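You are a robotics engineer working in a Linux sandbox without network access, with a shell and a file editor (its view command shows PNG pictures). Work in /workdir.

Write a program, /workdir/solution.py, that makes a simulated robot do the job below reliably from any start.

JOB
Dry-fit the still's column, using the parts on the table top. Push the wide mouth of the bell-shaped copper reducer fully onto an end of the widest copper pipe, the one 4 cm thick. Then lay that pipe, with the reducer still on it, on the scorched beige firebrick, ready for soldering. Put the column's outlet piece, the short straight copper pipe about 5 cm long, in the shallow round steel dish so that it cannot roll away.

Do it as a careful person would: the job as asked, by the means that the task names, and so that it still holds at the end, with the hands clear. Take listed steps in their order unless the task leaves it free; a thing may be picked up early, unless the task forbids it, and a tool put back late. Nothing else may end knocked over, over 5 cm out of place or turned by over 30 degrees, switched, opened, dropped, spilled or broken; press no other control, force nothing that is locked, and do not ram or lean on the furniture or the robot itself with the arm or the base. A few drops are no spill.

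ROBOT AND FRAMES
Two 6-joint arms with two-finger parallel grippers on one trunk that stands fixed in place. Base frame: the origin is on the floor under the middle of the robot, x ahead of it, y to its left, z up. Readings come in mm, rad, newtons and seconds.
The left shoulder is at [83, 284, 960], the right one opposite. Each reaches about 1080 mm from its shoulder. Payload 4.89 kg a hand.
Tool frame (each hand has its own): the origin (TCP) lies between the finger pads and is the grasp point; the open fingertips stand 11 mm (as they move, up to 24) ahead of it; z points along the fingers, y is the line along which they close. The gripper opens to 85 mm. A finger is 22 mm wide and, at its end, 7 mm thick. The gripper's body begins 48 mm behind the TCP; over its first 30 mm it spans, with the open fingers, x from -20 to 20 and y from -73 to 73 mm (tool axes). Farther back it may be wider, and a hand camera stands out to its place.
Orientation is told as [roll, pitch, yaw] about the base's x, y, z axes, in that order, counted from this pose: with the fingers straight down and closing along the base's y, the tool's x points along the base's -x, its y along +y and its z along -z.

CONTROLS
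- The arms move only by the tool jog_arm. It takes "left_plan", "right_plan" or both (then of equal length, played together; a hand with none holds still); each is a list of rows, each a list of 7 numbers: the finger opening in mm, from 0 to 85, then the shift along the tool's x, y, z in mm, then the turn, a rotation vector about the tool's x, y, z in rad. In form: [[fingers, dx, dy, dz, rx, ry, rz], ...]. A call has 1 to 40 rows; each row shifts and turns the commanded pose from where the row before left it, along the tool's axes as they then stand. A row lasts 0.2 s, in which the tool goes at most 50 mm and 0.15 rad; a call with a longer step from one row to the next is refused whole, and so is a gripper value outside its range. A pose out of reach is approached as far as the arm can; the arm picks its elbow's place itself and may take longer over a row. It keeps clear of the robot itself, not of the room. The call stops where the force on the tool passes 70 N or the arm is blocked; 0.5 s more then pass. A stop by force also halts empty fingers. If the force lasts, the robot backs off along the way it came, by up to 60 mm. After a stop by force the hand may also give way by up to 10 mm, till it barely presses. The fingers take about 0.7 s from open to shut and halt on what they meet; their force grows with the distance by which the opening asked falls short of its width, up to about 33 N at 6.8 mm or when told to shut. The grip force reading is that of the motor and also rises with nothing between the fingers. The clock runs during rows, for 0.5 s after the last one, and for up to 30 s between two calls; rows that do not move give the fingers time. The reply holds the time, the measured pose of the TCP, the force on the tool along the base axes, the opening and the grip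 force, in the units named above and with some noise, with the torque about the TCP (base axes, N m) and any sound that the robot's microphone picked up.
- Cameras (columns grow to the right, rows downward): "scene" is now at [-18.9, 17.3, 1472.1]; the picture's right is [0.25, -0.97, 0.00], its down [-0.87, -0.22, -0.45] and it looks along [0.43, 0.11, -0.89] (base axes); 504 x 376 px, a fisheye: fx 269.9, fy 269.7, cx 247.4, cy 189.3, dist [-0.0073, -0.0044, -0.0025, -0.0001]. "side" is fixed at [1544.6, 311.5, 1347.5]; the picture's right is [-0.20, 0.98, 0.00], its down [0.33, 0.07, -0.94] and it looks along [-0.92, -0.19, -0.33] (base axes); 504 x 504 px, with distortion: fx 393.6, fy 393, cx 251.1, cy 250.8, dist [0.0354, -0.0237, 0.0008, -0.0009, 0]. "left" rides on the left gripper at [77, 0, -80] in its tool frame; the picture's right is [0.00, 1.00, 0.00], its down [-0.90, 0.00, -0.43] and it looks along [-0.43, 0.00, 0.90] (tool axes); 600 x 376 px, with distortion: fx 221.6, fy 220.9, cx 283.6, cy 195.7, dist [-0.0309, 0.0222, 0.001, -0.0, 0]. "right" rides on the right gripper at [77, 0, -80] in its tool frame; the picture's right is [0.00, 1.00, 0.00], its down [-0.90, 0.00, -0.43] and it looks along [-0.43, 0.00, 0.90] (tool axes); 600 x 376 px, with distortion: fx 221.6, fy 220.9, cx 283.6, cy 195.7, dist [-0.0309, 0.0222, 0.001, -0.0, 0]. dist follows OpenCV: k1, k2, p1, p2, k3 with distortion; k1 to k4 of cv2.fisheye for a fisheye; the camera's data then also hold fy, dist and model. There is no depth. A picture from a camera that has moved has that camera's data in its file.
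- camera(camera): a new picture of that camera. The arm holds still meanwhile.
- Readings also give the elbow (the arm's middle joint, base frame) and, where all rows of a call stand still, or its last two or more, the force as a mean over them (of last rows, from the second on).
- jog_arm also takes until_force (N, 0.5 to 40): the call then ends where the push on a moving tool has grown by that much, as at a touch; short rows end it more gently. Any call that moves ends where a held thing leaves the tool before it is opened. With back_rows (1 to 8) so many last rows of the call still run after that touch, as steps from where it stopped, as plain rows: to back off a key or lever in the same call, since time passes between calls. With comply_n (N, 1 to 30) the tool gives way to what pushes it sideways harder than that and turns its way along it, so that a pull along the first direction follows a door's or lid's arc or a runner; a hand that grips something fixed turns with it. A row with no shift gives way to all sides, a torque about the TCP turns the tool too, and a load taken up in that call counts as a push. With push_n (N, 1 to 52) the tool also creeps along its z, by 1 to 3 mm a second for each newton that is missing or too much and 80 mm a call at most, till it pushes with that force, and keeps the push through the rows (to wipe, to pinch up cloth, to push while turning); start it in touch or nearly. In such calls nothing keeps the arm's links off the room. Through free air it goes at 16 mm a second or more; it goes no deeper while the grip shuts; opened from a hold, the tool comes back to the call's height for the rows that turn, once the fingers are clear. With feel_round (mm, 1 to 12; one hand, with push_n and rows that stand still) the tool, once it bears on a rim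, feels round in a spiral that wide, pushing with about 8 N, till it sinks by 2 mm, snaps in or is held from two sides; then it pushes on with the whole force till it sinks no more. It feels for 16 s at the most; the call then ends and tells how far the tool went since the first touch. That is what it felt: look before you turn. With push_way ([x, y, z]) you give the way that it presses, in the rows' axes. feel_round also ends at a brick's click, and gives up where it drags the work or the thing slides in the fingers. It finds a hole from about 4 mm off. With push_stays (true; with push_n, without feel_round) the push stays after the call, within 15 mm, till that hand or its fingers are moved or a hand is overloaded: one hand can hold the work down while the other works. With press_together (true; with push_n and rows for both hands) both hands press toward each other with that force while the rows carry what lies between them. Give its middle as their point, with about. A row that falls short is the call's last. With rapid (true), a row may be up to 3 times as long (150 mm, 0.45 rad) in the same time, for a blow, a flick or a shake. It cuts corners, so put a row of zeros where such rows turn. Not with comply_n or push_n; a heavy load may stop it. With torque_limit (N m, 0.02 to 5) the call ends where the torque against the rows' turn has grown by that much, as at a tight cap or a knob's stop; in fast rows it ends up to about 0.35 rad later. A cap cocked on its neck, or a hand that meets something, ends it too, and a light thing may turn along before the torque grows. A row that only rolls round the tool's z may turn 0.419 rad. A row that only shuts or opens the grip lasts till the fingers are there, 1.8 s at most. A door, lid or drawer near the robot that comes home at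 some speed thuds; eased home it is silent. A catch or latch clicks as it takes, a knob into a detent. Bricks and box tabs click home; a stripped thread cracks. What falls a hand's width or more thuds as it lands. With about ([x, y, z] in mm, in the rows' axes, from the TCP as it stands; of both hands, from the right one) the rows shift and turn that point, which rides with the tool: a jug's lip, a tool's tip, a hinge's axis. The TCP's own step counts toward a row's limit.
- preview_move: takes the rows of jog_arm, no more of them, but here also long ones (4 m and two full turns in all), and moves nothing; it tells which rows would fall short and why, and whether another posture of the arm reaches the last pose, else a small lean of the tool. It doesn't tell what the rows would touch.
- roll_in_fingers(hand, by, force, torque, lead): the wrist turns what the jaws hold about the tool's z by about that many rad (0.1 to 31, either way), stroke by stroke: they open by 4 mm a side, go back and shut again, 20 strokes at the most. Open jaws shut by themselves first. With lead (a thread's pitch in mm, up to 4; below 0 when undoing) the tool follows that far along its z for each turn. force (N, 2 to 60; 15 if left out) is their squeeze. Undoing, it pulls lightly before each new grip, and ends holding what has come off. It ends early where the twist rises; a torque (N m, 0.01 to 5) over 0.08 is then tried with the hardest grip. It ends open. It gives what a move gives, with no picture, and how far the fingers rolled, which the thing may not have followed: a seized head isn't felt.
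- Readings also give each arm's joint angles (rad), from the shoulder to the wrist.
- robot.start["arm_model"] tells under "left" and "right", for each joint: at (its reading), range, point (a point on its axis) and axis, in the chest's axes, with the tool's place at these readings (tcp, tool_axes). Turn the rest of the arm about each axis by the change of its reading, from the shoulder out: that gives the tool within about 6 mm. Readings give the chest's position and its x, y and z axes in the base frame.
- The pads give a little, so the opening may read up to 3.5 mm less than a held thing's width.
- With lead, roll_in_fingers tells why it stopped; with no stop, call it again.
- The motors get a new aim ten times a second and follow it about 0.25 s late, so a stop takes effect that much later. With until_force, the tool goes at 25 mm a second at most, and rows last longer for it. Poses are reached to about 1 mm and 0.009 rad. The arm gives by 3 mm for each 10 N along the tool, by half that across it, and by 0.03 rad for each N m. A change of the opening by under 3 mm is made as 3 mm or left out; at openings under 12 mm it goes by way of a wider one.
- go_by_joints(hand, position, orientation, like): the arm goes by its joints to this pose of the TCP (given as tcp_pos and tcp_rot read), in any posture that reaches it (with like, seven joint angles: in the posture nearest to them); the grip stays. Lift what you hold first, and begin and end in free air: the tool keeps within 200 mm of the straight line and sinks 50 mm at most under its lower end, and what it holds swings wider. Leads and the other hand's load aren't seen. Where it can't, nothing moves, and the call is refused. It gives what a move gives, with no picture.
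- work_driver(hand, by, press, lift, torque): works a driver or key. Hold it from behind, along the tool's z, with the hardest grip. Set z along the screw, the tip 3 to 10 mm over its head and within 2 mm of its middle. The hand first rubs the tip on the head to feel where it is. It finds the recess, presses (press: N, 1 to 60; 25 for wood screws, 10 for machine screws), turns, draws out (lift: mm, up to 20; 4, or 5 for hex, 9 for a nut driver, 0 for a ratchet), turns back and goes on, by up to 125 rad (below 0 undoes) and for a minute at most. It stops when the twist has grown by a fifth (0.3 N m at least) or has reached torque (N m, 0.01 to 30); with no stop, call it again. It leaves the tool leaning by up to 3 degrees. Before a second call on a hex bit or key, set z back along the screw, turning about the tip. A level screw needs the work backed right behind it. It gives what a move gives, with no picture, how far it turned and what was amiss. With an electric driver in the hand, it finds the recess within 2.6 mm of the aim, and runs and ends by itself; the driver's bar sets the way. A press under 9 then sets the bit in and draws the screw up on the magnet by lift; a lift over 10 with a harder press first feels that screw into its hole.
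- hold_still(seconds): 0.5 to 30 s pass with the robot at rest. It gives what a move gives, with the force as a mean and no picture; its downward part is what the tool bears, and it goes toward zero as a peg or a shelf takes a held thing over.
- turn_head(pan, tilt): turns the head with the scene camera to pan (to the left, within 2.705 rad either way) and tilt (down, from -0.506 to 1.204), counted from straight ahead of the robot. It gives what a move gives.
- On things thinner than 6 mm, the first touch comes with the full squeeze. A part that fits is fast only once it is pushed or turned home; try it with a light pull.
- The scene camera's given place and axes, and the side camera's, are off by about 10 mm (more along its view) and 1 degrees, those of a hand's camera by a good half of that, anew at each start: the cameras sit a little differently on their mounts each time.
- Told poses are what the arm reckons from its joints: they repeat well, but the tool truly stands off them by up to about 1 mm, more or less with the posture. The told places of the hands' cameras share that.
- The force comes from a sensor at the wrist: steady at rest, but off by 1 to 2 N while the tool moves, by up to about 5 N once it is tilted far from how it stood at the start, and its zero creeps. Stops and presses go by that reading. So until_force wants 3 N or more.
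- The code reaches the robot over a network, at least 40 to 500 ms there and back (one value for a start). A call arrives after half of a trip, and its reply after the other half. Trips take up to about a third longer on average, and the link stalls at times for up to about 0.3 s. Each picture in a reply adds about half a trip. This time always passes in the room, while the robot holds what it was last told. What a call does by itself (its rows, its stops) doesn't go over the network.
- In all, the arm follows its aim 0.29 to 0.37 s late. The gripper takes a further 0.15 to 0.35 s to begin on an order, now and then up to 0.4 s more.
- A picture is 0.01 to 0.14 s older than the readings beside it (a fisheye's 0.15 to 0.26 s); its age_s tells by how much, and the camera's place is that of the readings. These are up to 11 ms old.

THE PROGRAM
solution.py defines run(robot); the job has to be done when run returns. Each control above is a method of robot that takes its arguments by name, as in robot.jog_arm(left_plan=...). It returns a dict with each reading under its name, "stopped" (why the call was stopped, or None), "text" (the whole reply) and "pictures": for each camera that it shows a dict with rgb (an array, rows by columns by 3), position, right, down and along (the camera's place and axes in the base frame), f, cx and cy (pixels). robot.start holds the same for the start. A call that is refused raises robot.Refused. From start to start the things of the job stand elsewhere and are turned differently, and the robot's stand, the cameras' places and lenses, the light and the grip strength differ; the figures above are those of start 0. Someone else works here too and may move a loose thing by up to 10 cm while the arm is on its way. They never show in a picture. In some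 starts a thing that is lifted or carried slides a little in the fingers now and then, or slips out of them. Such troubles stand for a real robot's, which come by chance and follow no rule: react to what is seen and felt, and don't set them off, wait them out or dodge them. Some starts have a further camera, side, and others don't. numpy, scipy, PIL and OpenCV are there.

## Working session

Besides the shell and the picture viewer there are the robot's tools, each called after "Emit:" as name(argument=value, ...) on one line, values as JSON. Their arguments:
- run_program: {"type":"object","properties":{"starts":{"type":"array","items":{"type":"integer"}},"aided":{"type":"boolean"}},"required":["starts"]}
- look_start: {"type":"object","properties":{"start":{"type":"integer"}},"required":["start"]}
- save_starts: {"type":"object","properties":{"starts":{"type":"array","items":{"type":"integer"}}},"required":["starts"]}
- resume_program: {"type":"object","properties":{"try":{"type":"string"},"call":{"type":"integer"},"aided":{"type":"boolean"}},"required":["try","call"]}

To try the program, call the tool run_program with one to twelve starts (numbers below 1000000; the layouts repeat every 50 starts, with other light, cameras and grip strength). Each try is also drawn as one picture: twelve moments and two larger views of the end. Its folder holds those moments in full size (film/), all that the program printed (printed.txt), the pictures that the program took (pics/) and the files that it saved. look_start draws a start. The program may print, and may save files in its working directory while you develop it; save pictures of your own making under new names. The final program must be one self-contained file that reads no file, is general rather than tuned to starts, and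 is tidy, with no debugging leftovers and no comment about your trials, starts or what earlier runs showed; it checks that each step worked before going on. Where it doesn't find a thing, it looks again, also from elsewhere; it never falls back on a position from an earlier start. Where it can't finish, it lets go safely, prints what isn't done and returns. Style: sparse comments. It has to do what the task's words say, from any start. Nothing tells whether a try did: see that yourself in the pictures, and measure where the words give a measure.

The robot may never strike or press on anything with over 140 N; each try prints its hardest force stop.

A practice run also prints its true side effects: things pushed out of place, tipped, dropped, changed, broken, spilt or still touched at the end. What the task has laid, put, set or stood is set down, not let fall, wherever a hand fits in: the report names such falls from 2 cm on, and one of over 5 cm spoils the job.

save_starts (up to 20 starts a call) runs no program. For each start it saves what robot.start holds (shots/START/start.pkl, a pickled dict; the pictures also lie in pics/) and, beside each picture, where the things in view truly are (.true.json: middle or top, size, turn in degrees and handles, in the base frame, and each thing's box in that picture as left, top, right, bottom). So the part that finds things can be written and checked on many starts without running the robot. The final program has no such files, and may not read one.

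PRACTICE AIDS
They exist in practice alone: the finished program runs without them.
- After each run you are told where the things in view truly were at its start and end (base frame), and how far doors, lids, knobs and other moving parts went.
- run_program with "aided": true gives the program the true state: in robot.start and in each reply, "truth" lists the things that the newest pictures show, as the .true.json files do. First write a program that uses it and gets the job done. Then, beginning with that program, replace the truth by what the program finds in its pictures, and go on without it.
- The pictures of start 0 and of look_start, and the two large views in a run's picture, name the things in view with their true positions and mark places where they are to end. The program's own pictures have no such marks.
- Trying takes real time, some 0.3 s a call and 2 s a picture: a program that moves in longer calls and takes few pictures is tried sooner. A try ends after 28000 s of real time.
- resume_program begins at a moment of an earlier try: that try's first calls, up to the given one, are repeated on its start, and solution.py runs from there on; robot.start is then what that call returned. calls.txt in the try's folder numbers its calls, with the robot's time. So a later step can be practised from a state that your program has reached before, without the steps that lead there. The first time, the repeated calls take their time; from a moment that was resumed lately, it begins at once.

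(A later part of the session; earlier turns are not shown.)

Emit:
run_program(starts=[40,41,42,43,44])

```text
start 40: the program ran to its end; ended at 300 s after 164 calls; force stops 0; side effects: none; picture: runs/026_start40/film.png
truly, at the start (base frame, mm): wide copper pipe middle [653.0, -63.0, 911.0], turned -94.0 degrees; firebrick top [550.0, -430.0, 922.0], turned 90.0 degrees; short copper pipe middle [814.0, 180.0, 898.0], turned -5.0 degrees; steel parts dish middle [517.0, 426.0, 912.0], turned -91.0 degrees; medium copper pipe middle [576.0, 192.0, 901.0], turned -23.0 degrees; eighth bend of the large copper sheet middle [678.0, 254.0, 890.0], turned to -0.0 degrees (shut 0.0, open 45.0); 29 cm thin copper pipe middle [638.0, 154.0, 898.0], turned -22.0 degrees; ninth bend of the large copper sheet middle [678.0, 311.0, 890.0], turned to -0.0 degrees (shut 0.0, open 45.0); seventh bend of the large copper sheet middle [678.0, 197.0, 890.0], turned to 0.0 degrees (shut 0.0, open 45.0); first bend of the large copper sheet middle [678.0, -200.0, 890.0], turned to -0.0 degrees (shut 0.0, open 45.0); second bend of the large copper sheet middle [678.0, -143.0, 890.0], turned to -0.0 degrees (shut 0.0, open 45.0); tenth bend of the large copper sheet middle [678.0, 368.0, 890.0], turned to -0.0 degrees (shut 0.0, open 45.0); copper tee middle [677.0, 413.0, 909.0], turned -40.0 degrees; copper tee middle [702.0, 392.0, 902.0], turned -35.0 degrees; third bend of the large copper sheet middle [678.0, -86.0, 890.0], turned to 0.0 degrees (shut 0.0, open 45.0); large copper sheet middle [678.0, 141.0, 890.0], turned 90.0 degrees
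truly, at the end (base frame, mm): wide copper pipe middle [550.0, -427.0, 942.0], turned 0.0 degrees; firebrick top [550.0, -430.0, 922.0], turned 90.0 degrees; short copper pipe middle [516.0, 427.0, 912.0], turned -5.0 degrees; steel parts dish middle [517.0, 426.0, 912.0], turned -91.0 degrees; firebrick middle [550.0, -430.0, 906.0], turned 90.0 degrees; copper reducer coupling middle [549.0, -266.0, 942.0], turned 0.0 degrees; copper tee middle [677.0, 413.0, 909.0], turned -40.0 degrees; eleventh bend of the large copper sheet middle [678.0, 424.0, 890.0], turned to -0.0 degrees (shut 0.0, open 45.0); twelfth bend of the large copper sheet middle [678.0, 481.0, 890.0], turned to -0.0 degrees (shut 0.0, open 45.0); copper tee middle [702.0, 392.0, 902.0], turned -35.0 degrees; tenth bend of the large copper sheet middle [678.0, 368.0, 890.0], turned to -0.0 degrees (shut 0.0, open 45.0); ninth bend of the large copper sheet middle [678.0, 311.0, 890.0], turned to -0.0 degrees (shut 0.0, open 45.0); flat copper ring middle [508.0, 626.0, 890.0], turned 90.0 degrees; right-angle copper elbow middle [769.0, 419.0, 900.0], turned 28.0 degrees; eighth bend of the large copper sheet middle [678.0, 254.0, 890.0], turned to -0.0 degrees (shut 0.0, open 45.0); medium copper pipe middle [576.0, 192.0, 901.0], turned -23.0 degrees
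truly, parts that move: eighth bend of the large copper sheet turns from 0 (shut) to 45 (open) degrees: -0 at the start, -0 to -0 on the way, -0 at the end; ninth bend of the large copper sheet turns from 0 (shut) to 45 (open) degrees: -0 at the start, -0 to -0 on the way, -0 at the end; seventh bend of the large copper sheet turns from 0 (shut) to 45 (open) degrees: 0 at the start, 0 to 0 on the way, 0 at the end; first bend of the large copper sheet turns from 0 (shut) to 45 (open) degrees: -0 at the start, -0 to -0 on the way, -0 at the end; second bend of the large copper sheet turns from 0 (shut) to 45 (open) degrees: -0 at the start, -0 to -0 on the way, -0 at the end; tenth bend of the large copper sheet turns from 0 (shut) to 45 (open) degrees: -0 at the start, -0 to -0 on the way, -0 at the end; third bend of the large copper sheet turns from 0 (shut) to 45 (open) degrees: 0 at the start, 0 to 0 on the way, 0 at the end; sixth bend of the large copper sheet turns from 0 (shut) to 45 (open) degrees: 0 at the start, 0 to 0 on the way, 0 at the end
Done.

start 41: the program ran to its end; ended at 300 s after 160 calls; force stops 0; side effects: none; picture: runs/026_start41/film.png
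truly, at the start (base frame, mm): wide copper pipe middle [703.0, -63.0, 911.0], turned -94.0 degrees; firebrick top [600.0, -430.0, 922.0], turned 90.0 degrees; short copper pipe middle [864.0, 180.0, 898.0], turned -5.0 degrees; steel parts dish middle [597.0, 398.0, 912.0], turned 95.0 degrees; firebrick middle [600.0, -430.0, 906.0], turned 90.0 degrees; first bend of the large copper sheet middle [728.0, -200.0, 890.0], turned to -0.0 degrees (shut 0.0, open 45.0); medium copper pipe middle [626.0, 192.0, 901.0], turned -23.0 degrees; second bend of the large copper sheet middle [728.0, -143.0, 890.0], turned to -0.0 degrees (shut 0.0, open 45.0); third bend of the large copper sheet middle [728.0, -86.0, 890.0], turned to 0.0 degrees (shut 0.0, open 45.0); 29 cm thin copper pipe middle [688.0, 154.0, 898.0], turned -22.0 degrees; seventh bend of the large copper sheet middle [728.0, 197.0, 890.0], turned to 0.0 degrees (shut 0.0, open 45.0); eighth bend of the large copper sheet middle [728.0, 254.0, 890.0], turned to -0.0 degrees (shut 0.0, open 45.0); large copper sheet middle [728.0, 141.0, 890.0], turned 90.0 degrees; fourth bend of the large copper sheet middle [728.0, -29.0, 890.0], turned to -0.0 degrees (shut 0.0, open 45.0); ninth bend of the large copper sheet middle [728.0, 311.0, 890.0], turned to -0.0 degrees (shut 0.0, open 45.0); sixth bend of the large copper sheet middle [728.0, 84.0, 890.0], turned to 0.0 degrees (shut 0.0, open 45.0)
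truly, at the end (base frame, mm): wide copper pipe middle [600.0, -426.0, 942.0], turned 0.0 degrees; firebrick top [600.0, -430.0, 922.0], turned 90.0 degrees; short copper pipe middle [596.0, 400.0, 912.0], turned -5.0 degrees; steel parts dish middle [597.0, 398.0, 912.0], turned 95.0 degrees; firebrick middle [600.0, -430.0, 906.0], turned 90.0 degrees; copper reducer coupling middle [599.0, -266.0, 942.0], turned 0.0 degrees; copper tee middle [727.0, 413.0, 909.0], turned -40.0 degrees; eleventh bend of the large copper sheet middle [728.0, 424.0, 890.0], turned to 0.0 degrees (shut 0.0, open 45.0); twelfth bend of the large copper sheet middle [728.0, 481.0, 890.0], turned to -0.0 degrees (shut 0.0, open 45.0); flat copper ring middle [558.0, 626.0, 890.0], turned 90.0 degrees; tenth bend of the large copper sheet middle [728.0, 368.0, 890.0], turned to -0.0 degrees (shut 0.0, open 45.0); copper tee middle [752.0, 392.0, 902.0], turned -35.0 degrees; ninth bend of the large copper sheet middle [728.0, 311.0, 890.0], turned to -0.0 degrees (shut 0.0, open 45.0); medium copper pipe middle [626.0, 192.0, 901.0], turned -23.0 degrees; eighth bend of the large copper sheet middle [728.0, 254.0, 890.0], turned to -0.0 degrees (shut 0.0, open 45.0); right-angle copper elbow middle [819.0, 419.0, 900.0], turned 28.0 degrees
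truly, parts that move: first bend of the large copper sheet turns from 0 (shut) to 45 (open) degrees: -0 at the start, -0 to -0 on the way, -0 at the end; second bend of the large copper sheet turns from 0 (shut) to 45 (open) degrees: -0 at the start, -0 to -0 on the way, -0 at the end; third bend of the large copper sheet turns from 0 (shut) to 45 (open) degrees: 0 at the start, 0 to 0 on the way, 0 at the end; seventh bend of the large copper sheet turns from 0 (shut) to 45 (open) degrees: 0 at the start, 0 to 0 on the way, 0 at the end; eighth bend of the large copper sheet turns from 0 (shut) to 45 (open) degrees: -0 at the start, -0 to -0 on the way, -0 at the end; fourth bend of the large copper sheet turns from 0 (shut) to 45 (open) degrees: -0 at the start, -0 to -0 on the way, -0 at the end; ninth bend of the large copper sheet turns from 0 (shut) to 45 (open) degrees: -0 at the start, -0 to -0 on the way, -0 at the end; sixth bend of the large copper sheet turns from 0 (shut) to 45 (open) degrees: 0 at the start, 0 to 0 on the way, 0 at the end
Done.

start 42: the program ran to its end; ended at 290 s after 143 calls; force stops 0; side effects: none; picture: runs/026_start42/film.png
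truly, at the start (base frame, mm): wide copper pipe middle [703.0, -63.0, 911.0], turned -94.0 degrees; firebrick top [600.0, -430.0, 922.0], turned 90.0 degrees; short copper pipe middle [864.0, 180.0, 898.0], turned -5.0 degrees; steel parts dish middle [579.0, 425.0, 912.0], turned 179.0 degrees; medium copper pipe middle [626.0, 192.0, 901.0], turned -23.0 degrees; firebrick middle [600.0, -430.0, 906.0], turned 90.0 degrees; 29 cm thin copper pipe middle [688.0, 154.0, 898.0], turned -22.0 degrees; first bend of the large copper sheet middle [728.0, -200.0, 890.0], turned to -0.0 degrees (shut 0.0, open 45.0); eighth bend of the large copper sheet middle [728.0, 254.0, 890.0], turned to -0.0 degrees (shut 0.0, open 45.0); seventh bend of the large copper sheet middle [728.0, 197.0, 890.0], turned to 0.0 degrees (shut 0.0, open 45.0); ninth bend of the large copper sheet middle [728.0, 311.0, 890.0], turned to -0.0 degrees (shut 0.0, open 45.0); second bend of the large copper sheet middle [728.0, -143.0, 890.0], turned to -0.0 degrees (shut 0.0, open 45.0); large copper sheet middle [728.0, 141.0, 890.0], turned 90.0 degrees; tenth bend of the large copper sheet middle [728.0, 368.0, 890.0], turned to -0.0 degrees (shut 0.0, open 45.0); copper tee middle [727.0, 413.0, 909.0], turned -40.0 degrees; third bend of the large copper sheet middle [728.0, -86.0, 890.0], turned to 0.0 degrees (shut 0.0, open 45.0)
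truly, at the end (base frame, mm): wide copper pipe middle [600.0, -427.0, 942.0], turned 0.0 degrees; firebrick top [600.0, -430.0, 922.0], turned 90.0 degrees; short copper pipe middle [579.0, 423.0, 912.0], turned -7.0 degrees; steel parts dish middle [579.0, 425.0, 912.0], turned 179.0 degrees; firebrick middle [600.0, -430.0, 906.0], turned 90.0 degrees; copper reducer coupling middle [601.0, -267.0, 942.0], turned 0.0 degrees; copper tee middle [727.0, 413.0, 909.0], turned -40.0 degrees; eleventh bend of the large copper sheet middle [728.0, 424.0, 890.0], turned to -0.0 degrees (shut 0.0, open 45.0); twelfth bend of the large copper sheet middle [728.0, 481.0, 890.0], turned to -0.0 degrees (shut 0.0, open 45.0); tenth bend of the large copper sheet middle [728.0, 368.0, 890.0], turned to -0.0 degrees (shut 0.0, open 45.0); flat copper ring middle [558.0, 626.0, 890.0], turned 90.0 degrees; copper tee middle [752.0, 392.0, 902.0], turned -35.0 degrees; ninth bend of the large copper sheet middle [728.0, 311.0, 890.0], turned to -0.0 degrees (shut 0.0, open 45.0); medium copper pipe middle [626.0, 192.0, 901.0], turned -23.0 degrees; eighth bend of the large copper sheet middle [728.0, 254.0, 890.0], turned to -0.0 degrees (shut 0.0, open 45.0); right-angle copper elbow middle [819.0, 419.0, 900.0], turned 28.0 degrees
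truly, parts that move: first bend of the large copper sheet turns from 0 (shut) to 45 (open) degrees: -0 at the start, -0 to -0 on the way, -0 at the end; eighth bend of the large copper sheet turns from 0 (shut) to 45 (open) degrees: -0 at the start, -0 to -0 on the way, -0 at the end; seventh bend of the large copper sheet turns from 0 (shut) to 45 (open) degrees: 0 at the start, 0 to 0 on the way, 0 at the end; ninth bend of the large copper sheet turns from 0 (shut) to 45 (open) degrees: -0 at the start, -0 to -0 on the way, -0 at the end; second bend of the large copper sheet turns from 0 (shut) to 45 (open) degrees: -0 at the start, -0 to -0 on the way, -0 at the end; tenth bend of the large copper sheet turns from 0 (shut) to 45 (open) degrees: -0 at the start, -0 to -0 on the way, -0 at the end; third bend of the large copper sheet turns from 0 (shut) to 45 (open) degrees: 0 at the start, 0 to 0 on the way, 0 at the end; sixth bend of the large copper sheet turns from 0 (shut) to 45 (open) degrees: 0 at the start, 0 to 0 on the way, 0 at the end
Done.

start 43: the program ran to its end; ended at 285 s after 172 calls; force stops 0; side effects: none; picture: runs/026_start43/film.png
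truly, at the start (base frame, mm): wide copper pipe middle [703.0, 37.0, 911.0], turned -94.0 degrees; firebrick top [600.0, -330.0, 922.0], turned 90.0 degrees; short copper pipe middle [864.0, 280.0, 898.0], turned -5.0 degrees; steel parts dish middle [577.0, 507.0, 912.0], turned 172.0 degrees; medium copper pipe middle [626.0, 292.0, 901.0], turned -23.0 degrees; 29 cm thin copper pipe middle [688.0, 254.0, 898.0], turned -22.0 degrees; eighth bend of the large copper sheet middle [728.0, 354.0, 890.0], turned to -0.0 degrees (shut 0.0, open 45.0); ninth bend of the large copper sheet middle [728.0, 411.0, 890.0], turned to -0.0 degrees (shut 0.0, open 45.0); seventh bend of the large copper sheet middle [728.0, 297.0, 890.0], turned to 0.0 degrees (shut 0.0, open 45.0); tenth bend of the large copper sheet middle [728.0, 468.0, 890.0], turned to -0.0 degrees (shut 0.0, open 45.0); large copper sheet middle [728.0, 241.0, 890.0], turned 90.0 degrees; copper tee middle [727.0, 513.0, 909.0], turned -40.0 degrees; copper tee middle [752.0, 492.0, 902.0], turned -35.0 degrees; eleventh bend of the large copper sheet middle [728.0, 524.0, 890.0], turned to -0.0 degrees (shut 0.0, open 45.0); sixth bend of the large copper sheet middle [728.0, 184.0, 890.0], turned to 0.0 degrees (shut 0.0, open 45.0); twelfth bend of the large copper sheet middle [728.0, 581.0, 890.0], turned to -0.0 degrees (shut 0.0, open 45.0)
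truly, at the end (base frame, mm): wide copper pipe middle [603.0, -327.0, 942.0], turned 180.0 degrees; firebrick top [600.0, -330.0, 922.0], turned 90.0 degrees; short copper pipe middle [576.0, 506.0, 912.0], turned -4.0 degrees; steel parts dish middle [577.0, 507.0, 912.0], turned 172.0 degrees; firebrick middle [600.0, -330.0, 906.0], turned 90.0 degrees; medium copper pipe middle [626.0, 292.0, 902.0], turned -23.0 degrees; ninth bend of the large copper sheet middle [728.0, 411.0, 890.0], turned to -0.0 degrees (shut 0.0, open 45.0); tenth bend of the large copper sheet middle [728.0, 467.0, 890.0], turned to -0.0 degrees (shut 0.0, open 45.0); copper tee middle [729.0, 511.0, 909.0], turned -39.0 degrees; eighth bend of the large copper sheet middle [728.0, 354.0, 890.0], turned to -0.0 degrees (shut 0.0, open 45.0); copper tee middle [752.0, 492.0, 902.0], turned -35.0 degrees; eleventh bend of the large copper sheet middle [728.0, 524.0, 890.0], turned to -0.0 degrees (shut 0.0, open 45.0); 29 cm thin copper pipe middle [688.0, 254.0, 899.0], turned -22.0 degrees; seventh bend of the large copper sheet middle [728.0, 297.0, 890.0], turned to 0.0 degrees (shut 0.0, open 45.0); copper reducer coupling middle [604.0, -166.0, 942.0], turned 0.0 degrees; twelfth bend of the large copper sheet middle [728.0, 581.0, 890.0], turned to -0.0 degrees (shut 0.0, open 45.0)
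truly, parts that move: eighth bend of the large copper sheet turns from 0 (shut) to 45 (open) degrees: -0 at the start, -0 to -0 on the way, -0 at the end; ninth bend of the large copper sheet turns from 0 (shut) to 45 (open) degrees: -0 at the start, -0 to -0 on the way, -0 at the end; seventh bend of the large copper sheet turns from 0 (shut) to 45 (open) degrees: 0 at the start, 0 to 0 on the way, 0 at the end; tenth bend of the large copper sheet turns from 0 (shut) to 45 (open) degrees: -0 at the start, -0 to -0 on the way, -0 at the end; eleventh bend of the large copper sheet turns from 0 (shut) to 45 (open) degrees: -0 at the start, -0 to -0 on the way, -0 at the end; sixth bend of the large copper sheet turns from 0 (shut) to 45 (open) degrees: 0 at the start, 0 to 0 on the way, 0 at the end; twelfth bend of the large copper sheet turns from 0 (shut) to 45 (open) degrees: -0 at the start, -0 to -0 on the way, -0 at the end; fifth bend of the large copper sheet turns from 0 (shut) to 45 (open) degrees: -0 at the start, -0 to -0 on the way, -0 at the end
Done.

start 44: the program ran to its end; ended at 262 s after 148 calls; force stops 0; side effects: none; picture: runs/026_start44/film.png
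truly, at the start (base frame, mm): wide copper pipe middle [653.0, -13.0, 911.0], turned -94.0 degrees; firebrick top [550.0, -380.0, 922.0], turned 90.0 degrees; short copper pipe middle [814.0, 230.0, 898.0], turned -5.0 degrees; steel parts dish middle [525.0, 480.0, 912.0], turned -79.0 degrees; firebrick middle [550.0, -380.0, 906.0], turned 90.0 degrees; first bend of the large copper sheet middle [678.0, -150.0, 890.0], turned to -0.0 degrees (shut 0.0, open 45.0); second bend of the large copper sheet middle [678.0, -93.0, 890.0], turned to -0.0 degrees (shut 0.0, open 45.0); medium copper pipe middle [576.0, 242.0, 901.0], turned -23.0 degrees; third bend of the large copper sheet middle [678.0, -36.0, 890.0], turned to 0.0 degrees (shut 0.0, open 45.0); 29 cm thin copper pipe middle [638.0, 204.0, 898.0], turned -22.0 degrees; fourth bend of the large copper sheet middle [678.0, 21.0, 890.0], turned to -0.0 degrees (shut 0.0, open 45.0); large copper sheet middle [678.0, 191.0, 890.0], turned 90.0 degrees; seventh bend of the large copper sheet middle [678.0, 247.0, 890.0], turned to 0.0 degrees (shut 0.0, open 45.0); copper reducer coupling middle [724.0, 64.0, 911.0], turned -109.0 degrees; sixth bend of the large copper sheet middle [678.0, 134.0, 890.0], turned to 0.0 degrees (shut 0.0, open 45.0); fifth bend of the large copper sheet middle [678.0, 77.0, 890.0], turned to -0.0 degrees (shut 0.0, open 45.0)
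truly, at the end (base frame, mm): wide copper pipe middle [551.0, -377.0, 942.0], turned 0.0 degrees; firebrick top [550.0, -380.0, 922.0], turned 90.0 degrees; short copper pipe middle [524.0, 477.0, 912.0], turned -3.0 degrees; steel parts dish middle [525.0, 480.0, 912.0], turned -79.0 degrees; firebrick middle [550.0, -380.0, 906.0], turned 90.0 degrees; copper tee middle [679.0, 461.0, 909.0], turned -39.0 degrees; tenth bend of the large copper sheet middle [678.0, 418.0, 890.0], turned to -0.0 degrees (shut 0.0, open 45.0); copper tee middle [702.0, 442.0, 902.0], turned -35.0 degrees; eleventh bend of the large copper sheet middle [678.0, 474.0, 890.0], turned to -0.0 degrees (shut 0.0, open 45.0); ninth bend of the large copper sheet middle [678.0, 361.0, 890.0], turned to -0.0 degrees (shut 0.0, open 45.0); copper reducer coupling middle [551.0, -217.0, 942.0], turned 0.0 degrees; twelfth bend of the large copper sheet middle [678.0, 531.0, 890.0], turned to -0.0 degrees (shut 0.0, open 45.0); medium copper pipe middle [576.0, 242.0, 901.0], turned -23.0 degrees; eighth bend of the large copper sheet middle [678.0, 304.0, 890.0], turned to -0.0 degrees (shut 0.0, open 45.0); right-angle copper elbow middle [769.0, 469.0, 900.0], turned 28.0 degrees; shallow copper elbow middle [768.0, 383.0, 900.0], turned -158.0 degrees
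truly, parts that move: first bend of the large copper sheet turns from 0 (shut) to 45 (open) degrees: -0 at the start, -0 to -0 on the way, -0 at the end; second bend of the large copper sheet turns from 0 (shut) to 45 (open) degrees: -0 at the start, -0 to -0 on the way, -0 at the end; third bend of the large copper sheet turns from 0 (shut) to 45 (open) degrees: 0 at the start, 0 to 0 on the way, 0 at the end; fourth bend of the large copper sheet turns from 0 (shut) to 45 (open) degrees: -0 at the start, -0 to -0 on the way, -0 at the end; seventh bend of the large copper sheet turns from 0 (shut) to 45 (open) degrees: 0 at the start, 0 to 0 on the way, 0 at the end; sixth bend of the large copper sheet turns from 0 (shut) to 45 (open) degrees: 0 at the start, 0 to 0 on the way, 0 at the end; fifth bend of the large copper sheet turns from 0 (shut) to 45 (open) degrees: -0 at the start, -0 to -0 on the way, -0 at the end; eighth bend of the large copper sheet turns from 0 (shut) to 45 (open) degrees: -0 at the start, -0 to -0 on the way, -0 at the end
Done.
```

```bash
cd /workdir && md5sum solution.py tmp/final_026.py && ls runs | tail -15 && wc -l solution.py
```

```text
296dae07d7e7510da20b64acf242f6c8  solution.py
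296dae07d7e7510da20b64acf242f6c8  tmp/final_026.py
025_start66
025_start67
025_start69
025_start71
025_start72
025_start75
025_start76
025_start77
025_start78
025_start79
026_start40
026_start41
026_start42
026_start43
026_start44
1306 solution.py
```

Emit:
run_program(starts=[45,46,47,48,49])

```text
start 45: the program ran to its end; ended at 254 s after 156 calls; force stops 0; side effects: none; picture: runs/027_start45/film.png
truly, at the start (base frame, mm): wide copper pipe middle [653.0, -63.0, 911.0], turned -94.0 degrees; firebrick top [550.0, -430.0, 922.0], turned 90.0 degrees; short copper pipe middle [814.0, 180.0, 898.0], turned -5.0 degrees; steel parts dish middle [528.0, 414.0, 912.0], turned 178.0 degrees; medium copper pipe middle [576.0, 192.0, 901.0], turned -23.0 degrees; 29 cm thin copper pipe middle [638.0, 154.0, 898.0], turned -22.0 degrees; seventh bend of the large copper sheet middle [678.0, 197.0, 890.0], turned to 0.0 degrees (shut 0.0, open 45.0); eighth bend of the large copper sheet middle [678.0, 254.0, 890.0], turned to -0.0 degrees (shut 0.0, open 45.0); large copper sheet middle [678.0, 141.0, 890.0], turned 90.0 degrees; second bend of the large copper sheet middle [678.0, -143.0, 890.0], turned to -0.0 degrees (shut 0.0, open 45.0); first bend of the large copper sheet middle [678.0, -200.0, 890.0], turned to -0.0 degrees (shut 0.0, open 45.0); ninth bend of the large copper sheet middle [678.0, 311.0, 890.0], turned to -0.0 degrees (shut 0.0, open 45.0); third bend of the large copper sheet middle [678.0, -86.0, 890.0], turned to 0.0 degrees (shut 0.0, open 45.0); sixth bend of the large copper sheet middle [678.0, 84.0, 890.0], turned to 0.0 degrees (shut 0.0, open 45.0); tenth bend of the large copper sheet middle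 [678.0, 368.0, 890.0], turned to -0.0 degrees (shut 0.0, open 45.0); fourth bend of the large copper sheet middle [678.0, -29.0, 890.0], turned to -0.0 degrees (shut 0.0, open 45.0)
truly, at the end (base frame, mm): wide copper pipe middle [550.0, -428.0, 942.0], turned 0.0 degrees; firebrick top [550.0, -430.0, 922.0], turned 90.0 degrees; short copper pipe middle [527.0, 414.0, 912.0], turned -122.0 degrees; steel parts dish middle [528.0, 414.0, 912.0], turned 178.0 degrees; firebrick middle [550.0, -430.0, 906.0], turned 90.0 degrees; copper reducer coupling middle [550.0, -267.0, 942.0], turned 0.0 degrees; copper tee middle [677.0, 413.0, 909.0], turned -40.0 degrees; eleventh bend of the large copper sheet middle [678.0, 424.0, 890.0], turned to -0.0 degrees (shut 0.0, open 45.0); twelfth bend of the large copper sheet middle [678.0, 481.0, 890.0], turned to -0.0 degrees (shut 0.0, open 45.0); copper tee middle [702.0, 392.0, 902.0], turned -35.0 degrees; tenth bend of the large copper sheet middle [678.0, 368.0, 890.0], turned to -0.0 degrees (shut 0.0, open 45.0); ninth bend of the large copper sheet middle [678.0, 311.0, 890.0], turned to -0.0 degrees (shut 0.0, open 45.0); flat copper ring middle [508.0, 626.0, 890.0], turned 90.0 degrees; right-angle copper elbow middle [769.0, 419.0, 900.0], turned 28.0 degrees; eighth bend of the large copper sheet middle [678.0, 254.0, 890.0], turned to -0.0 degrees (shut 0.0, open 45.0); medium copper pipe middle [576.0, 192.0, 901.0], turned -23.0 degrees
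truly, parts that move: seventh bend of the large copper sheet turns from 0 (shut) to 45 (open) degrees: 0 at the start, 0 to 0 on the way, 0 at the end; eighth bend of the large copper sheet turns from 0 (shut) to 45 (open) degrees: -0 at the start, -0 to -0 on the way, -0 at the end; second bend of the large copper sheet turns from 0 (shut) to 45 (open) degrees: -0 at the start, -0 to -0 on the way, -0 at the end; first bend of the large copper sheet turns from 0 (shut) to 45 (open) degrees: -0 at the start, -0 to -0 on the way, -0 at the end; ninth bend of the large copper sheet turns from 0 (shut) to 45 (open) degrees: -0 at the start, -0 to -0 on the way, -0 at the end; third bend of the large copper sheet turns from 0 (shut) to 45 (open) degrees: 0 at the start, 0 to 0 on the way, 0 at the end; sixth bend of the large copper sheet turns from 0 (shut) to 45 (open) degrees: 0 at the start, 0 to 0 on the way, 0 at the end; tenth bend of the large copper sheet turns from 0 (shut) to 45 (open) degrees: -0 at the start, -0 to -0 on the way, -0 at the end
Done.

start 46: the program ran to its end; ended at 254 s after 142 calls; force stops 0; side effects: none; picture: runs/027_start46/film.png
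truly, at the start (base frame, mm): wide copper pipe middle [703.0, -13.0, 911.0], turned -94.0 degrees; firebrick top [600.0, -380.0, 922.0], turned 90.0 degrees; short copper pipe middle [864.0, 230.0, 898.0], turned -5.0 degrees; steel parts dish middle [567.0, 499.0, 912.0], turned 81.0 degrees; medium copper pipe middle [626.0, 242.0, 901.0], turned -23.0 degrees; first bend of the large copper sheet middle [728.0, -150.0, 890.0], turned to -0.0 degrees (shut 0.0, open 45.0); second bend of the large copper sheet middle [728.0, -93.0, 890.0], turned to -0.0 degrees (shut 0.0, open 45.0); firebrick middle [600.0, -380.0, 906.0], turned 90.0 degrees; third bend of the large copper sheet middle [728.0, -36.0, 890.0], turned to 0.0 degrees (shut 0.0, open 45.0); fourth bend of the large copper sheet middle [728.0, 21.0, 890.0], turned to -0.0 degrees (shut 0.0, open 45.0); 29 cm thin copper pipe middle [688.0, 204.0, 898.0], turned -22.0 degrees; fifth bend of the large copper sheet middle [728.0, 77.0, 890.0], turned to -0.0 degrees (shut 0.0, open 45.0)
truly, at the end (base frame, mm): wide copper pipe middle [600.0, -377.0, 942.0], turned 0.0 degrees; firebrick top [600.0, -380.0, 922.0], turned 90.0 degrees; short copper pipe middle [567.0, 498.0, 912.0], turned -5.0 degrees; steel parts dish middle [567.0, 499.0, 912.0], turned 81.0 degrees; firebrick middle [600.0, -380.0, 906.0], turned 90.0 degrees; copper reducer coupling middle [600.0, -217.0, 942.0], turned 0.0 degrees; copper tee middle [727.0, 463.0, 909.0], turned -40.0 degrees; tenth bend of the large copper sheet middle [728.0, 418.0, 890.0], turned to -0.0 degrees (shut 0.0, open 45.0); eleventh bend of the large copper sheet middle [728.0, 474.0, 890.0], turned to -0.0 degrees (shut 0.0, open 45.0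); medium copper pipe middle [626.0, 242.0, 901.0], turned -23.0 degrees; copper tee middle [752.0, 442.0, 902.0], turned -35.0 degrees; ninth bend of the large copper sheet middle [728.0, 361.0, 890.0], turned to -0.0 degrees (shut 0.0, open 45.0); twelfth bend of the large copper sheet middle [728.0, 531.0, 890.0], turned to -0.0 degrees (shut 0.0, open 45.0); eighth bend of the large copper sheet middle [728.0, 304.0, 890.0], turned to -0.0 degrees (shut 0.0, open 45.0); flat copper ring middle [558.0, 676.0, 890.0], turned 90.0 degrees; seventh bend of the large copper sheet middle [728.0, 247.0, 890.0], turned to 0.0 degrees (shut 0.0, open 45.0)
truly, parts that move: first bend of the large copper sheet turns from 0 (shut) to 45 (open) degrees: -0 at the start, -0 to -0 on the way, -0 at the end; second bend of the large copper sheet turns from 0 (shut) to 45 (open) degrees: -0 at the start, -0 to -0 on the way, -0 at the end; third bend of the large copper sheet turns from 0 (shut) to 45 (open) degrees: 0 at the start, 0 to 0 on the way, 0 at the end; fourth bend of the large copper sheet turns from 0 (shut) to 45 (open) degrees: -0 at the start, -0 to -0 on the way, -0 at the end; fifth bend of the large copper sheet turns from 0 (shut) to 45 (open) degrees: -0 at the start, -0 to -0 on the way, -0 at the end; sixth bend of the large copper sheet turns from 0 (shut) to 45 (open) degrees: 0 at the start, 0 to 0 on the way, 0 at the end; seventh bend of the large copper sheet turns from 0 (shut) to 45 (open) degrees: 0 at the start, 0 to 0 on the way, 0 at the end; eighth bend of the large copper sheet turns from 0 (shut) to 45 (open) degrees: 0 at the start, 0 to 0 on the way, -0 at the end
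Done.

start 47: the program ran to its end; ended at 242 s after 140 calls; force stops 0; side effects: none; picture: runs/027_start47/film.png
truly, at the start (base frame, mm): wide copper pipe middle [653.0, -13.0, 911.0], turned -94.0 degrees; firebrick top [550.0, -380.0, 922.0], turned 90.0 degrees; short copper pipe middle [814.0, 230.0, 898.0], turned -5.0 degrees; steel parts dish middle [531.0, 480.0, 912.0], turned 164.0 degrees; medium copper pipe middle [576.0, 242.0, 901.0], turned -23.0 degrees; 29 cm thin copper pipe middle [638.0, 204.0, 898.0], turned -22.0 degrees; eighth bend of the large copper sheet middle [678.0, 304.0, 890.0], turned to -0.0 degrees (shut 0.0, open 45.0); seventh bend of the large copper sheet middle [678.0, 247.0, 890.0], turned to 0.0 degrees (shut 0.0, open 45.0); ninth bend of the large copper sheet middle [678.0, 361.0, 890.0], turned to -0.0 degrees (shut 0.0, open 45.0); large copper sheet middle [678.0, 191.0, 890.0], turned 90.0 degrees; tenth bend of the large copper sheet middle [678.0, 418.0, 890.0], turned to -0.0 degrees (shut 0.0, open 45.0); first bend of the large copper sheet middle [678.0, -150.0, 890.0], turned to -0.0 degrees (shut 0.0, open 45.0); second bend of the large copper sheet middle [678.0, -93.0, 890.0], turned to -0.0 degrees (shut 0.0, open 45.0); copper tee middle [677.0, 463.0, 909.0], turned -40.0 degrees; copper tee middle [702.0, 442.0, 902.0], turned -35.0 degrees; sixth bend of the large copper sheet middle [678.0, 134.0, 890.0], turned to 0.0 degrees (shut 0.0, open 45.0)
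truly, at the end (base frame, mm): wide copper pipe middle [549.0, -377.0, 942.0], turned 0.0 degrees; firebrick top [550.0, -380.0, 922.0], turned 90.0 degrees; short copper pipe middle [530.0, 480.0, 912.0], turned -4.0 degrees; steel parts dish middle [531.0, 480.0, 912.0], turned 164.0 degrees; firebrick middle [550.0, -380.0, 906.0], turned 90.0 degrees; copper tee middle [677.0, 463.0, 909.0], turned -40.0 degrees; tenth bend of the large copper sheet middle [678.0, 418.0, 890.0], turned to -0.0 degrees (shut 0.0, open 45.0); copper tee middle [702.0, 442.0, 902.0], turned -35.0 degrees; eleventh bend of the large copper sheet middle [678.0, 474.0, 890.0], turned to -0.0 degrees (shut 0.0, open 45.0); ninth bend of the large copper sheet middle [678.0, 361.0, 890.0], turned to -0.0 degrees (shut 0.0, open 45.0); copper reducer coupling middle [550.0, -216.0, 942.0], turned 0.0 degrees; twelfth bend of the large copper sheet middle [678.0, 531.0, 890.0], turned to -0.0 degrees (shut 0.0, open 45.0); medium copper pipe middle [576.0, 242.0, 901.0], turned -23.0 degrees; eighth bend of the large copper sheet middle [678.0, 304.0, 890.0], turned to -0.0 degrees (shut 0.0, open 45.0); right-angle copper elbow middle [769.0, 469.0, 900.0], turned 28.0 degrees; shallow copper elbow middle [768.0, 383.0, 900.0], turned -158.0 degrees
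truly, parts that move: eighth bend of the large copper sheet turns from 0 (shut) to 45 (open) degrees: -0 at the start, -0 to -0 on the way, -0 at the end; seventh bend of the large copper sheet turns from 0 (shut) to 45 (open) degrees: 0 at the start, 0 to 0 on the way, 0 at the end; ninth bend of the large copper sheet turns from 0 (shut) to 45 (open) degrees: -0 at the start, -0 to -0 on the way, -0 at the end; tenth bend of the large copper sheet turns from 0 (shut) to 45 (open) degrees: -0 at the start, -0 to -0 on the way, -0 at the end; first bend of the large copper sheet turns from 0 (shut) to 45 (open) degrees: -0 at the start, -0 to -0 on the way, -0 at the end; second bend of the large copper sheet turns from 0 (shut) to 45 (open) degrees: -0 at the start, -0 to -0 on the way, -0 at the end; sixth bend of the large copper sheet turns from 0 (shut) to 45 (open) degrees: 0 at the start, 0 to 0 on the way, 0 at the end; fifth bend of the large copper sheet turns from 0 (shut) to 45 (open) degrees: -0 at the start, -0 to -0 on the way, -0 at the end
Done.

start 48: the program ran to its end; ended at 281 s after 142 calls; force stops 0; side effects: none; picture: runs/027_start48/film.png
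truly, at the start (base frame, mm): wide copper pipe middle [653.0, -12.0, 911.0], turned -94.0 degrees; firebrick top [550.0, -380.0, 922.0], turned 90.0 degrees; short copper pipe middle [814.0, 230.0, 898.0], turned -5.0 degrees; steel parts dish middle [529.0, 459.0, 912.0], turned 99.0 degrees; copper tee middle [676.0, 463.0, 909.0], turned -40.0 degrees; medium copper pipe middle [576.0, 242.0, 901.0], turned -23.0 degrees; ninth bend of the large copper sheet middle [677.0, 361.0, 890.0], turned to -0.0 degrees (shut 0.0, open 45.0); tenth bend of the large copper sheet middle [677.0, 418.0, 890.0], turned to -0.0 degrees (shut 0.0, open 45.0); copper tee middle [702.0, 442.0, 902.0], turned -35.0 degrees; eighth bend of the large copper sheet middle [677.0, 304.0, 890.0], turned to -0.0 degrees (shut 0.0, open 45.0); eleventh bend of the large copper sheet middle [677.0, 474.0, 890.0], turned to -0.0 degrees (shut 0.0, open 45.0); seventh bend of the large copper sheet middle [677.0, 248.0, 890.0], turned to 0.0 degrees (shut 0.0, open 45.0); 29 cm thin copper pipe middle [638.0, 204.0, 898.0], turned -22.0 degrees; twelfth bend of the large copper sheet middle [677.0, 531.0, 890.0], turned to -0.0 degrees (shut 0.0, open 45.0); shallow copper elbow middle [767.0, 383.0, 900.0], turned -158.0 degrees; right-angle copper elbow middle [769.0, 469.0, 900.0], turned 28.0 degrees
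truly, at the end (base frame, mm): wide copper pipe middle [550.0, -374.0, 942.0], turned 0.0 degrees; firebrick top [550.0, -380.0, 922.0], turned 90.0 degrees; short copper pipe middle [528.0, 457.0, 912.0], turned -6.0 degrees; steel parts dish middle [529.0, 459.0, 912.0], turned 99.0 degrees; firebrick middle [550.0, -380.0, 906.0], turned 90.0 degrees; copper tee middle [676.0, 463.0, 909.0], turned -40.0 degrees; tenth bend of the large copper sheet middle [677.0, 418.0, 890.0], turned to -0.0 degrees (shut 0.0, open 45.0); copper tee middle [702.0, 442.0, 902.0], turned -35.0 degrees; eleventh bend of the large copper sheet middle [677.0, 474.0, 890.0], turned to -0.0 degrees (shut 0.0, open 45.0); ninth bend of the large copper sheet middle [677.0, 361.0, 890.0], turned to -0.0 degrees (shut 0.0, open 45.0); copper reducer coupling middle [549.0, -213.0, 942.0], turned 0.0 degrees; twelfth bend of the large copper sheet middle [677.0, 531.0, 890.0], turned to -0.0 degrees (shut 0.0, open 45.0); medium copper pipe middle [576.0, 242.0, 901.0], turned -23.0 degrees; eighth bend of the large copper sheet middle [677.0, 304.0, 890.0], turned to -0.0 degrees (shut 0.0, open 45.0); right-angle copper elbow middle [769.0, 469.0, 900.0], turned 28.0 degrees; shallow copper elbow middle [767.0, 383.0, 900.0], turned -158.0 degrees
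truly, parts that move: ninth bend of the large copper sheet turns from 0 (shut) to 45 (open) degrees: -0 at the start, -0 to -0 on the way, -0 at the end; tenth bend of the large copper sheet turns from 0 (shut) to 45 (open) degrees: -0 at the start, -0 to -0 on the way, -0 at the end; eighth bend of the large copper sheet turns from 0 (shut) to 45 (open) degrees: -0 at the start, -0 to -0 on the way, -0 at the end; eleventh bend of the large copper sheet turns from 0 (shut) to 45 (open) degrees: -0 at the start, -0 to -0 on the way, -0 at the end; seventh bend of the large copper sheet turns from 0 (shut) to 45 (open) degrees: 0 at the start, 0 to 0 on the way, 0 at the end; twelfth bend of the large copper sheet turns from 0 (shut) to 45 (open) degrees: -0 at the start, -0 to -0 on the way, -0 at the end; sixth bend of the large copper sheet turns from 0 (shut) to 45 (open) degrees: 0 at the start, 0 to 0 on the way, 0 at the end; fifth bend of the large copper sheet turns from 0 (shut) to 45 (open) degrees: -0 at the start, -0 to -0 on the way, -0 at the end
Done.

start 49: the program ran to its end; ended at 305 s after 156 calls; force stops 0; side effects: none; picture: runs/027_start49/film.png
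truly, at the start (base frame, mm): wide copper pipe middle [703.0, -13.0, 911.0], turned -94.0 degrees; firebrick top [600.0, -380.0, 922.0], turned 90.0 degrees; short copper pipe middle [864.0, 230.0, 898.0], turned -5.0 degrees; steel parts dish middle [593.0, 492.0, 912.0], turned -87.0 degrees; medium copper pipe middle [626.0, 242.0, 901.0], turned -23.0 degrees; 29 cm thin copper pipe middle [688.0, 204.0, 898.0], turned -22.0 degrees; eighth bend of the large copper sheet middle [728.0, 304.0, 890.0], turned to -0.0 degrees (shut 0.0, open 45.0); seventh bend of the large copper sheet middle [728.0, 247.0, 890.0], turned to 0.0 degrees (shut 0.0, open 45.0); ninth bend of the large copper sheet middle [728.0, 361.0, 890.0], turned to -0.0 degrees (shut 0.0, open 45.0); second bend of the large copper sheet middle [728.0, -93.0, 890.0], turned to -0.0 degrees (shut 0.0, open 45.0); large copper sheet middle [728.0, 191.0, 890.0], turned 90.0 degrees; first bend of the large copper sheet middle [728.0, -150.0, 890.0], turned to -0.0 degrees (shut 0.0, open 45.0); third bend of the large copper sheet middle [728.0, -36.0, 890.0], turned to 0.0 degrees (shut 0.0, open 45.0); tenth bend of the large copper sheet middle [728.0, 418.0, 890.0], turned to -0.0 degrees (shut 0.0, open 45.0); firebrick middle [600.0, -380.0, 906.0], turned 90.0 degrees; sixth bend of the large copper sheet middle [728.0, 134.0, 890.0], turned to 0.0 degrees (shut 0.0, open 45.0)
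truly, at the end (base frame, mm): wide copper pipe middle [600.0, -376.0, 942.0], turned 0.0 degrees; firebrick top [600.0, -380.0, 922.0], turned 90.0 degrees; short copper pipe middle [593.0, 491.0, 912.0], turned -4.0 degrees; steel parts dish middle [593.0, 492.0, 912.0], turned -87.0 degrees; firebrick middle [600.0, -380.0, 906.0], turned 90.0 degrees; copper reducer coupling middle [600.0, -216.0, 942.0], turned 0.0 degrees; copper tee middle [729.0, 460.0, 908.0], turned -39.0 degrees; tenth bend of the large copper sheet middle [728.0, 417.0, 890.0], turned to -0.0 degrees (shut 0.0, open 45.0); eleventh bend of the large copper sheet middle [728.0, 474.0, 890.0], turned to -0.0 degrees (shut 0.0, open 45.0); medium copper pipe middle [626.0, 242.0, 902.0], turned -23.0 degrees; copper tee middle [753.0, 441.0, 902.0], turned -35.0 degrees; ninth bend of the large copper sheet middle [728.0, 361.0, 890.0], turned to 0.0 degrees (shut 0.0, open 45.0); twelfth bend of the large copper sheet middle [728.0, 531.0, 890.0], turned to 0.0 degrees (shut 0.0, open 45.0); eighth bend of the large copper sheet middle [728.0, 304.0, 890.0], turned to -0.0 degrees (shut 0.0, open 45.0); flat copper ring middle [558.0, 676.0, 890.0], turned 90.0 degrees; seventh bend of the large copper sheet middle [728.0, 247.0, 890.0], turned to 0.0 degrees (shut 0.0, open 45.0)
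truly, parts that move: eighth bend of the large copper sheet turns from 0 (shut) to 45 (open) degrees: -0 at the start, -0 to -0 on the way, -0 at the end; seventh bend of the large copper sheet turns from 0 (shut) to 45 (open) degrees: 0 at the start, 0 to 0 on the way, 0 at the end; ninth bend of the large copper sheet turns from 0 (shut) to 45 (open) degrees: -0 at the start, -0 to -0 on the way, 0 at the end; second bend of the large copper sheet turns from 0 (shut) to 45 (open) degrees: -0 at the start, -0 to -0 on the way, -0 at the end; first bend of the large copper sheet turns from 0 (shut) to 45 (open) degrees: -0 at the start, -0 to -0 on the way, -0 at the end; third bend of the large copper sheet turns from 0 (shut) to 45 (open) degrees: 0 at the start, 0 to 0 on the way, 0 at the end; tenth bend of the large copper sheet turns from 0 (shut) to 45 (open) degrees: -0 at the start, -0 to -0 on the way, -0 at the end; sixth bend of the large copper sheet turns from 0 (shut) to 45 (open) degrees: 0 at the start, 0 to 0 on the way, 0 at the end
Done.
```

```bash
cd /workdir && for d in runs/026_start4* runs/027_start4*; do echo "== $d: $(wc -l < $d/calls.txt) lines; printed: $(cat $d/printed.txt | tr '\n' '|' | cut -c1-300)"; ls $d | tr '\n' ' '; echo; grep -n -i -E "left the tool|slip|slid|thud|snap|click|blocked|refus" $d/calls.txt | cut -c1-220 | head -12; done; head -30 runs/027_start45/calls.txt | cut -c1-250
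```

```text
== runs/026_start40: 164 lines; printed: Done.|
calls.txt film film.png pics printed.txt solution.py 
== runs/026_start41: 160 lines; printed: Done.|
calls.txt film film.png pics printed.txt solution.py 
== runs/026_start42: 143 lines; printed: Done.|
calls.txt film film.png pics printed.txt solution.py 
== runs/026_start43: 172 lines; printed: Done.|
calls.txt film film.png pics printed.txt solution.py 
== runs/026_start44: 148 lines; printed: Done.|
calls.txt film film.png pics printed.txt solution.py 
== runs/027_start45: 156 lines; printed: Done.|
calls.txt film film.png pics printed.txt solution.py 
== runs/027_start46: 142 lines; printed: Done.|
calls.txt film film.png pics printed.txt solution.py 
== runs/027_start47: 140 lines; printed: Done.|
calls.txt film film.png pics printed.txt solution.py 
== runs/027_start48: 142 lines; printed: Done.|
calls.txt film film.png pics printed.txt solution.py 
== runs/027_start49: 156 lines; printed: Done.|
calls.txt film film.png pics printed.txt solution.py 
1 2.1 s jog_arm
2 2.3 s camera
3 2.4 s camera
4 4.7 s jog_arm
5 4.8 s camera
6 5.0 s camera
7 6.9 s jog_arm
8 7.0 s camera
9 7.2 s camera
10 10.4 s jog_arm
11 10.5 s camera
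12 10.7 s camera
13 20.6 s jog_arm
14 22.0 s jog_arm
15 22.1 s camera
16 22.3 s camera
17 24.7 s jog_arm
18 24.8 s camera
19 24.9 s camera
20 26.8 s jog_arm
21 26.9 s camera
22 27.1 s camera
23 30.2 s jog_arm
24 30.3 s camera
25 30.5 s camera
26 62.9 s jog_arm
27 66.4 s jog_arm
28 67.3 s jog_arm
29 67.5 s camera
30 69.3 s jog_arm
```

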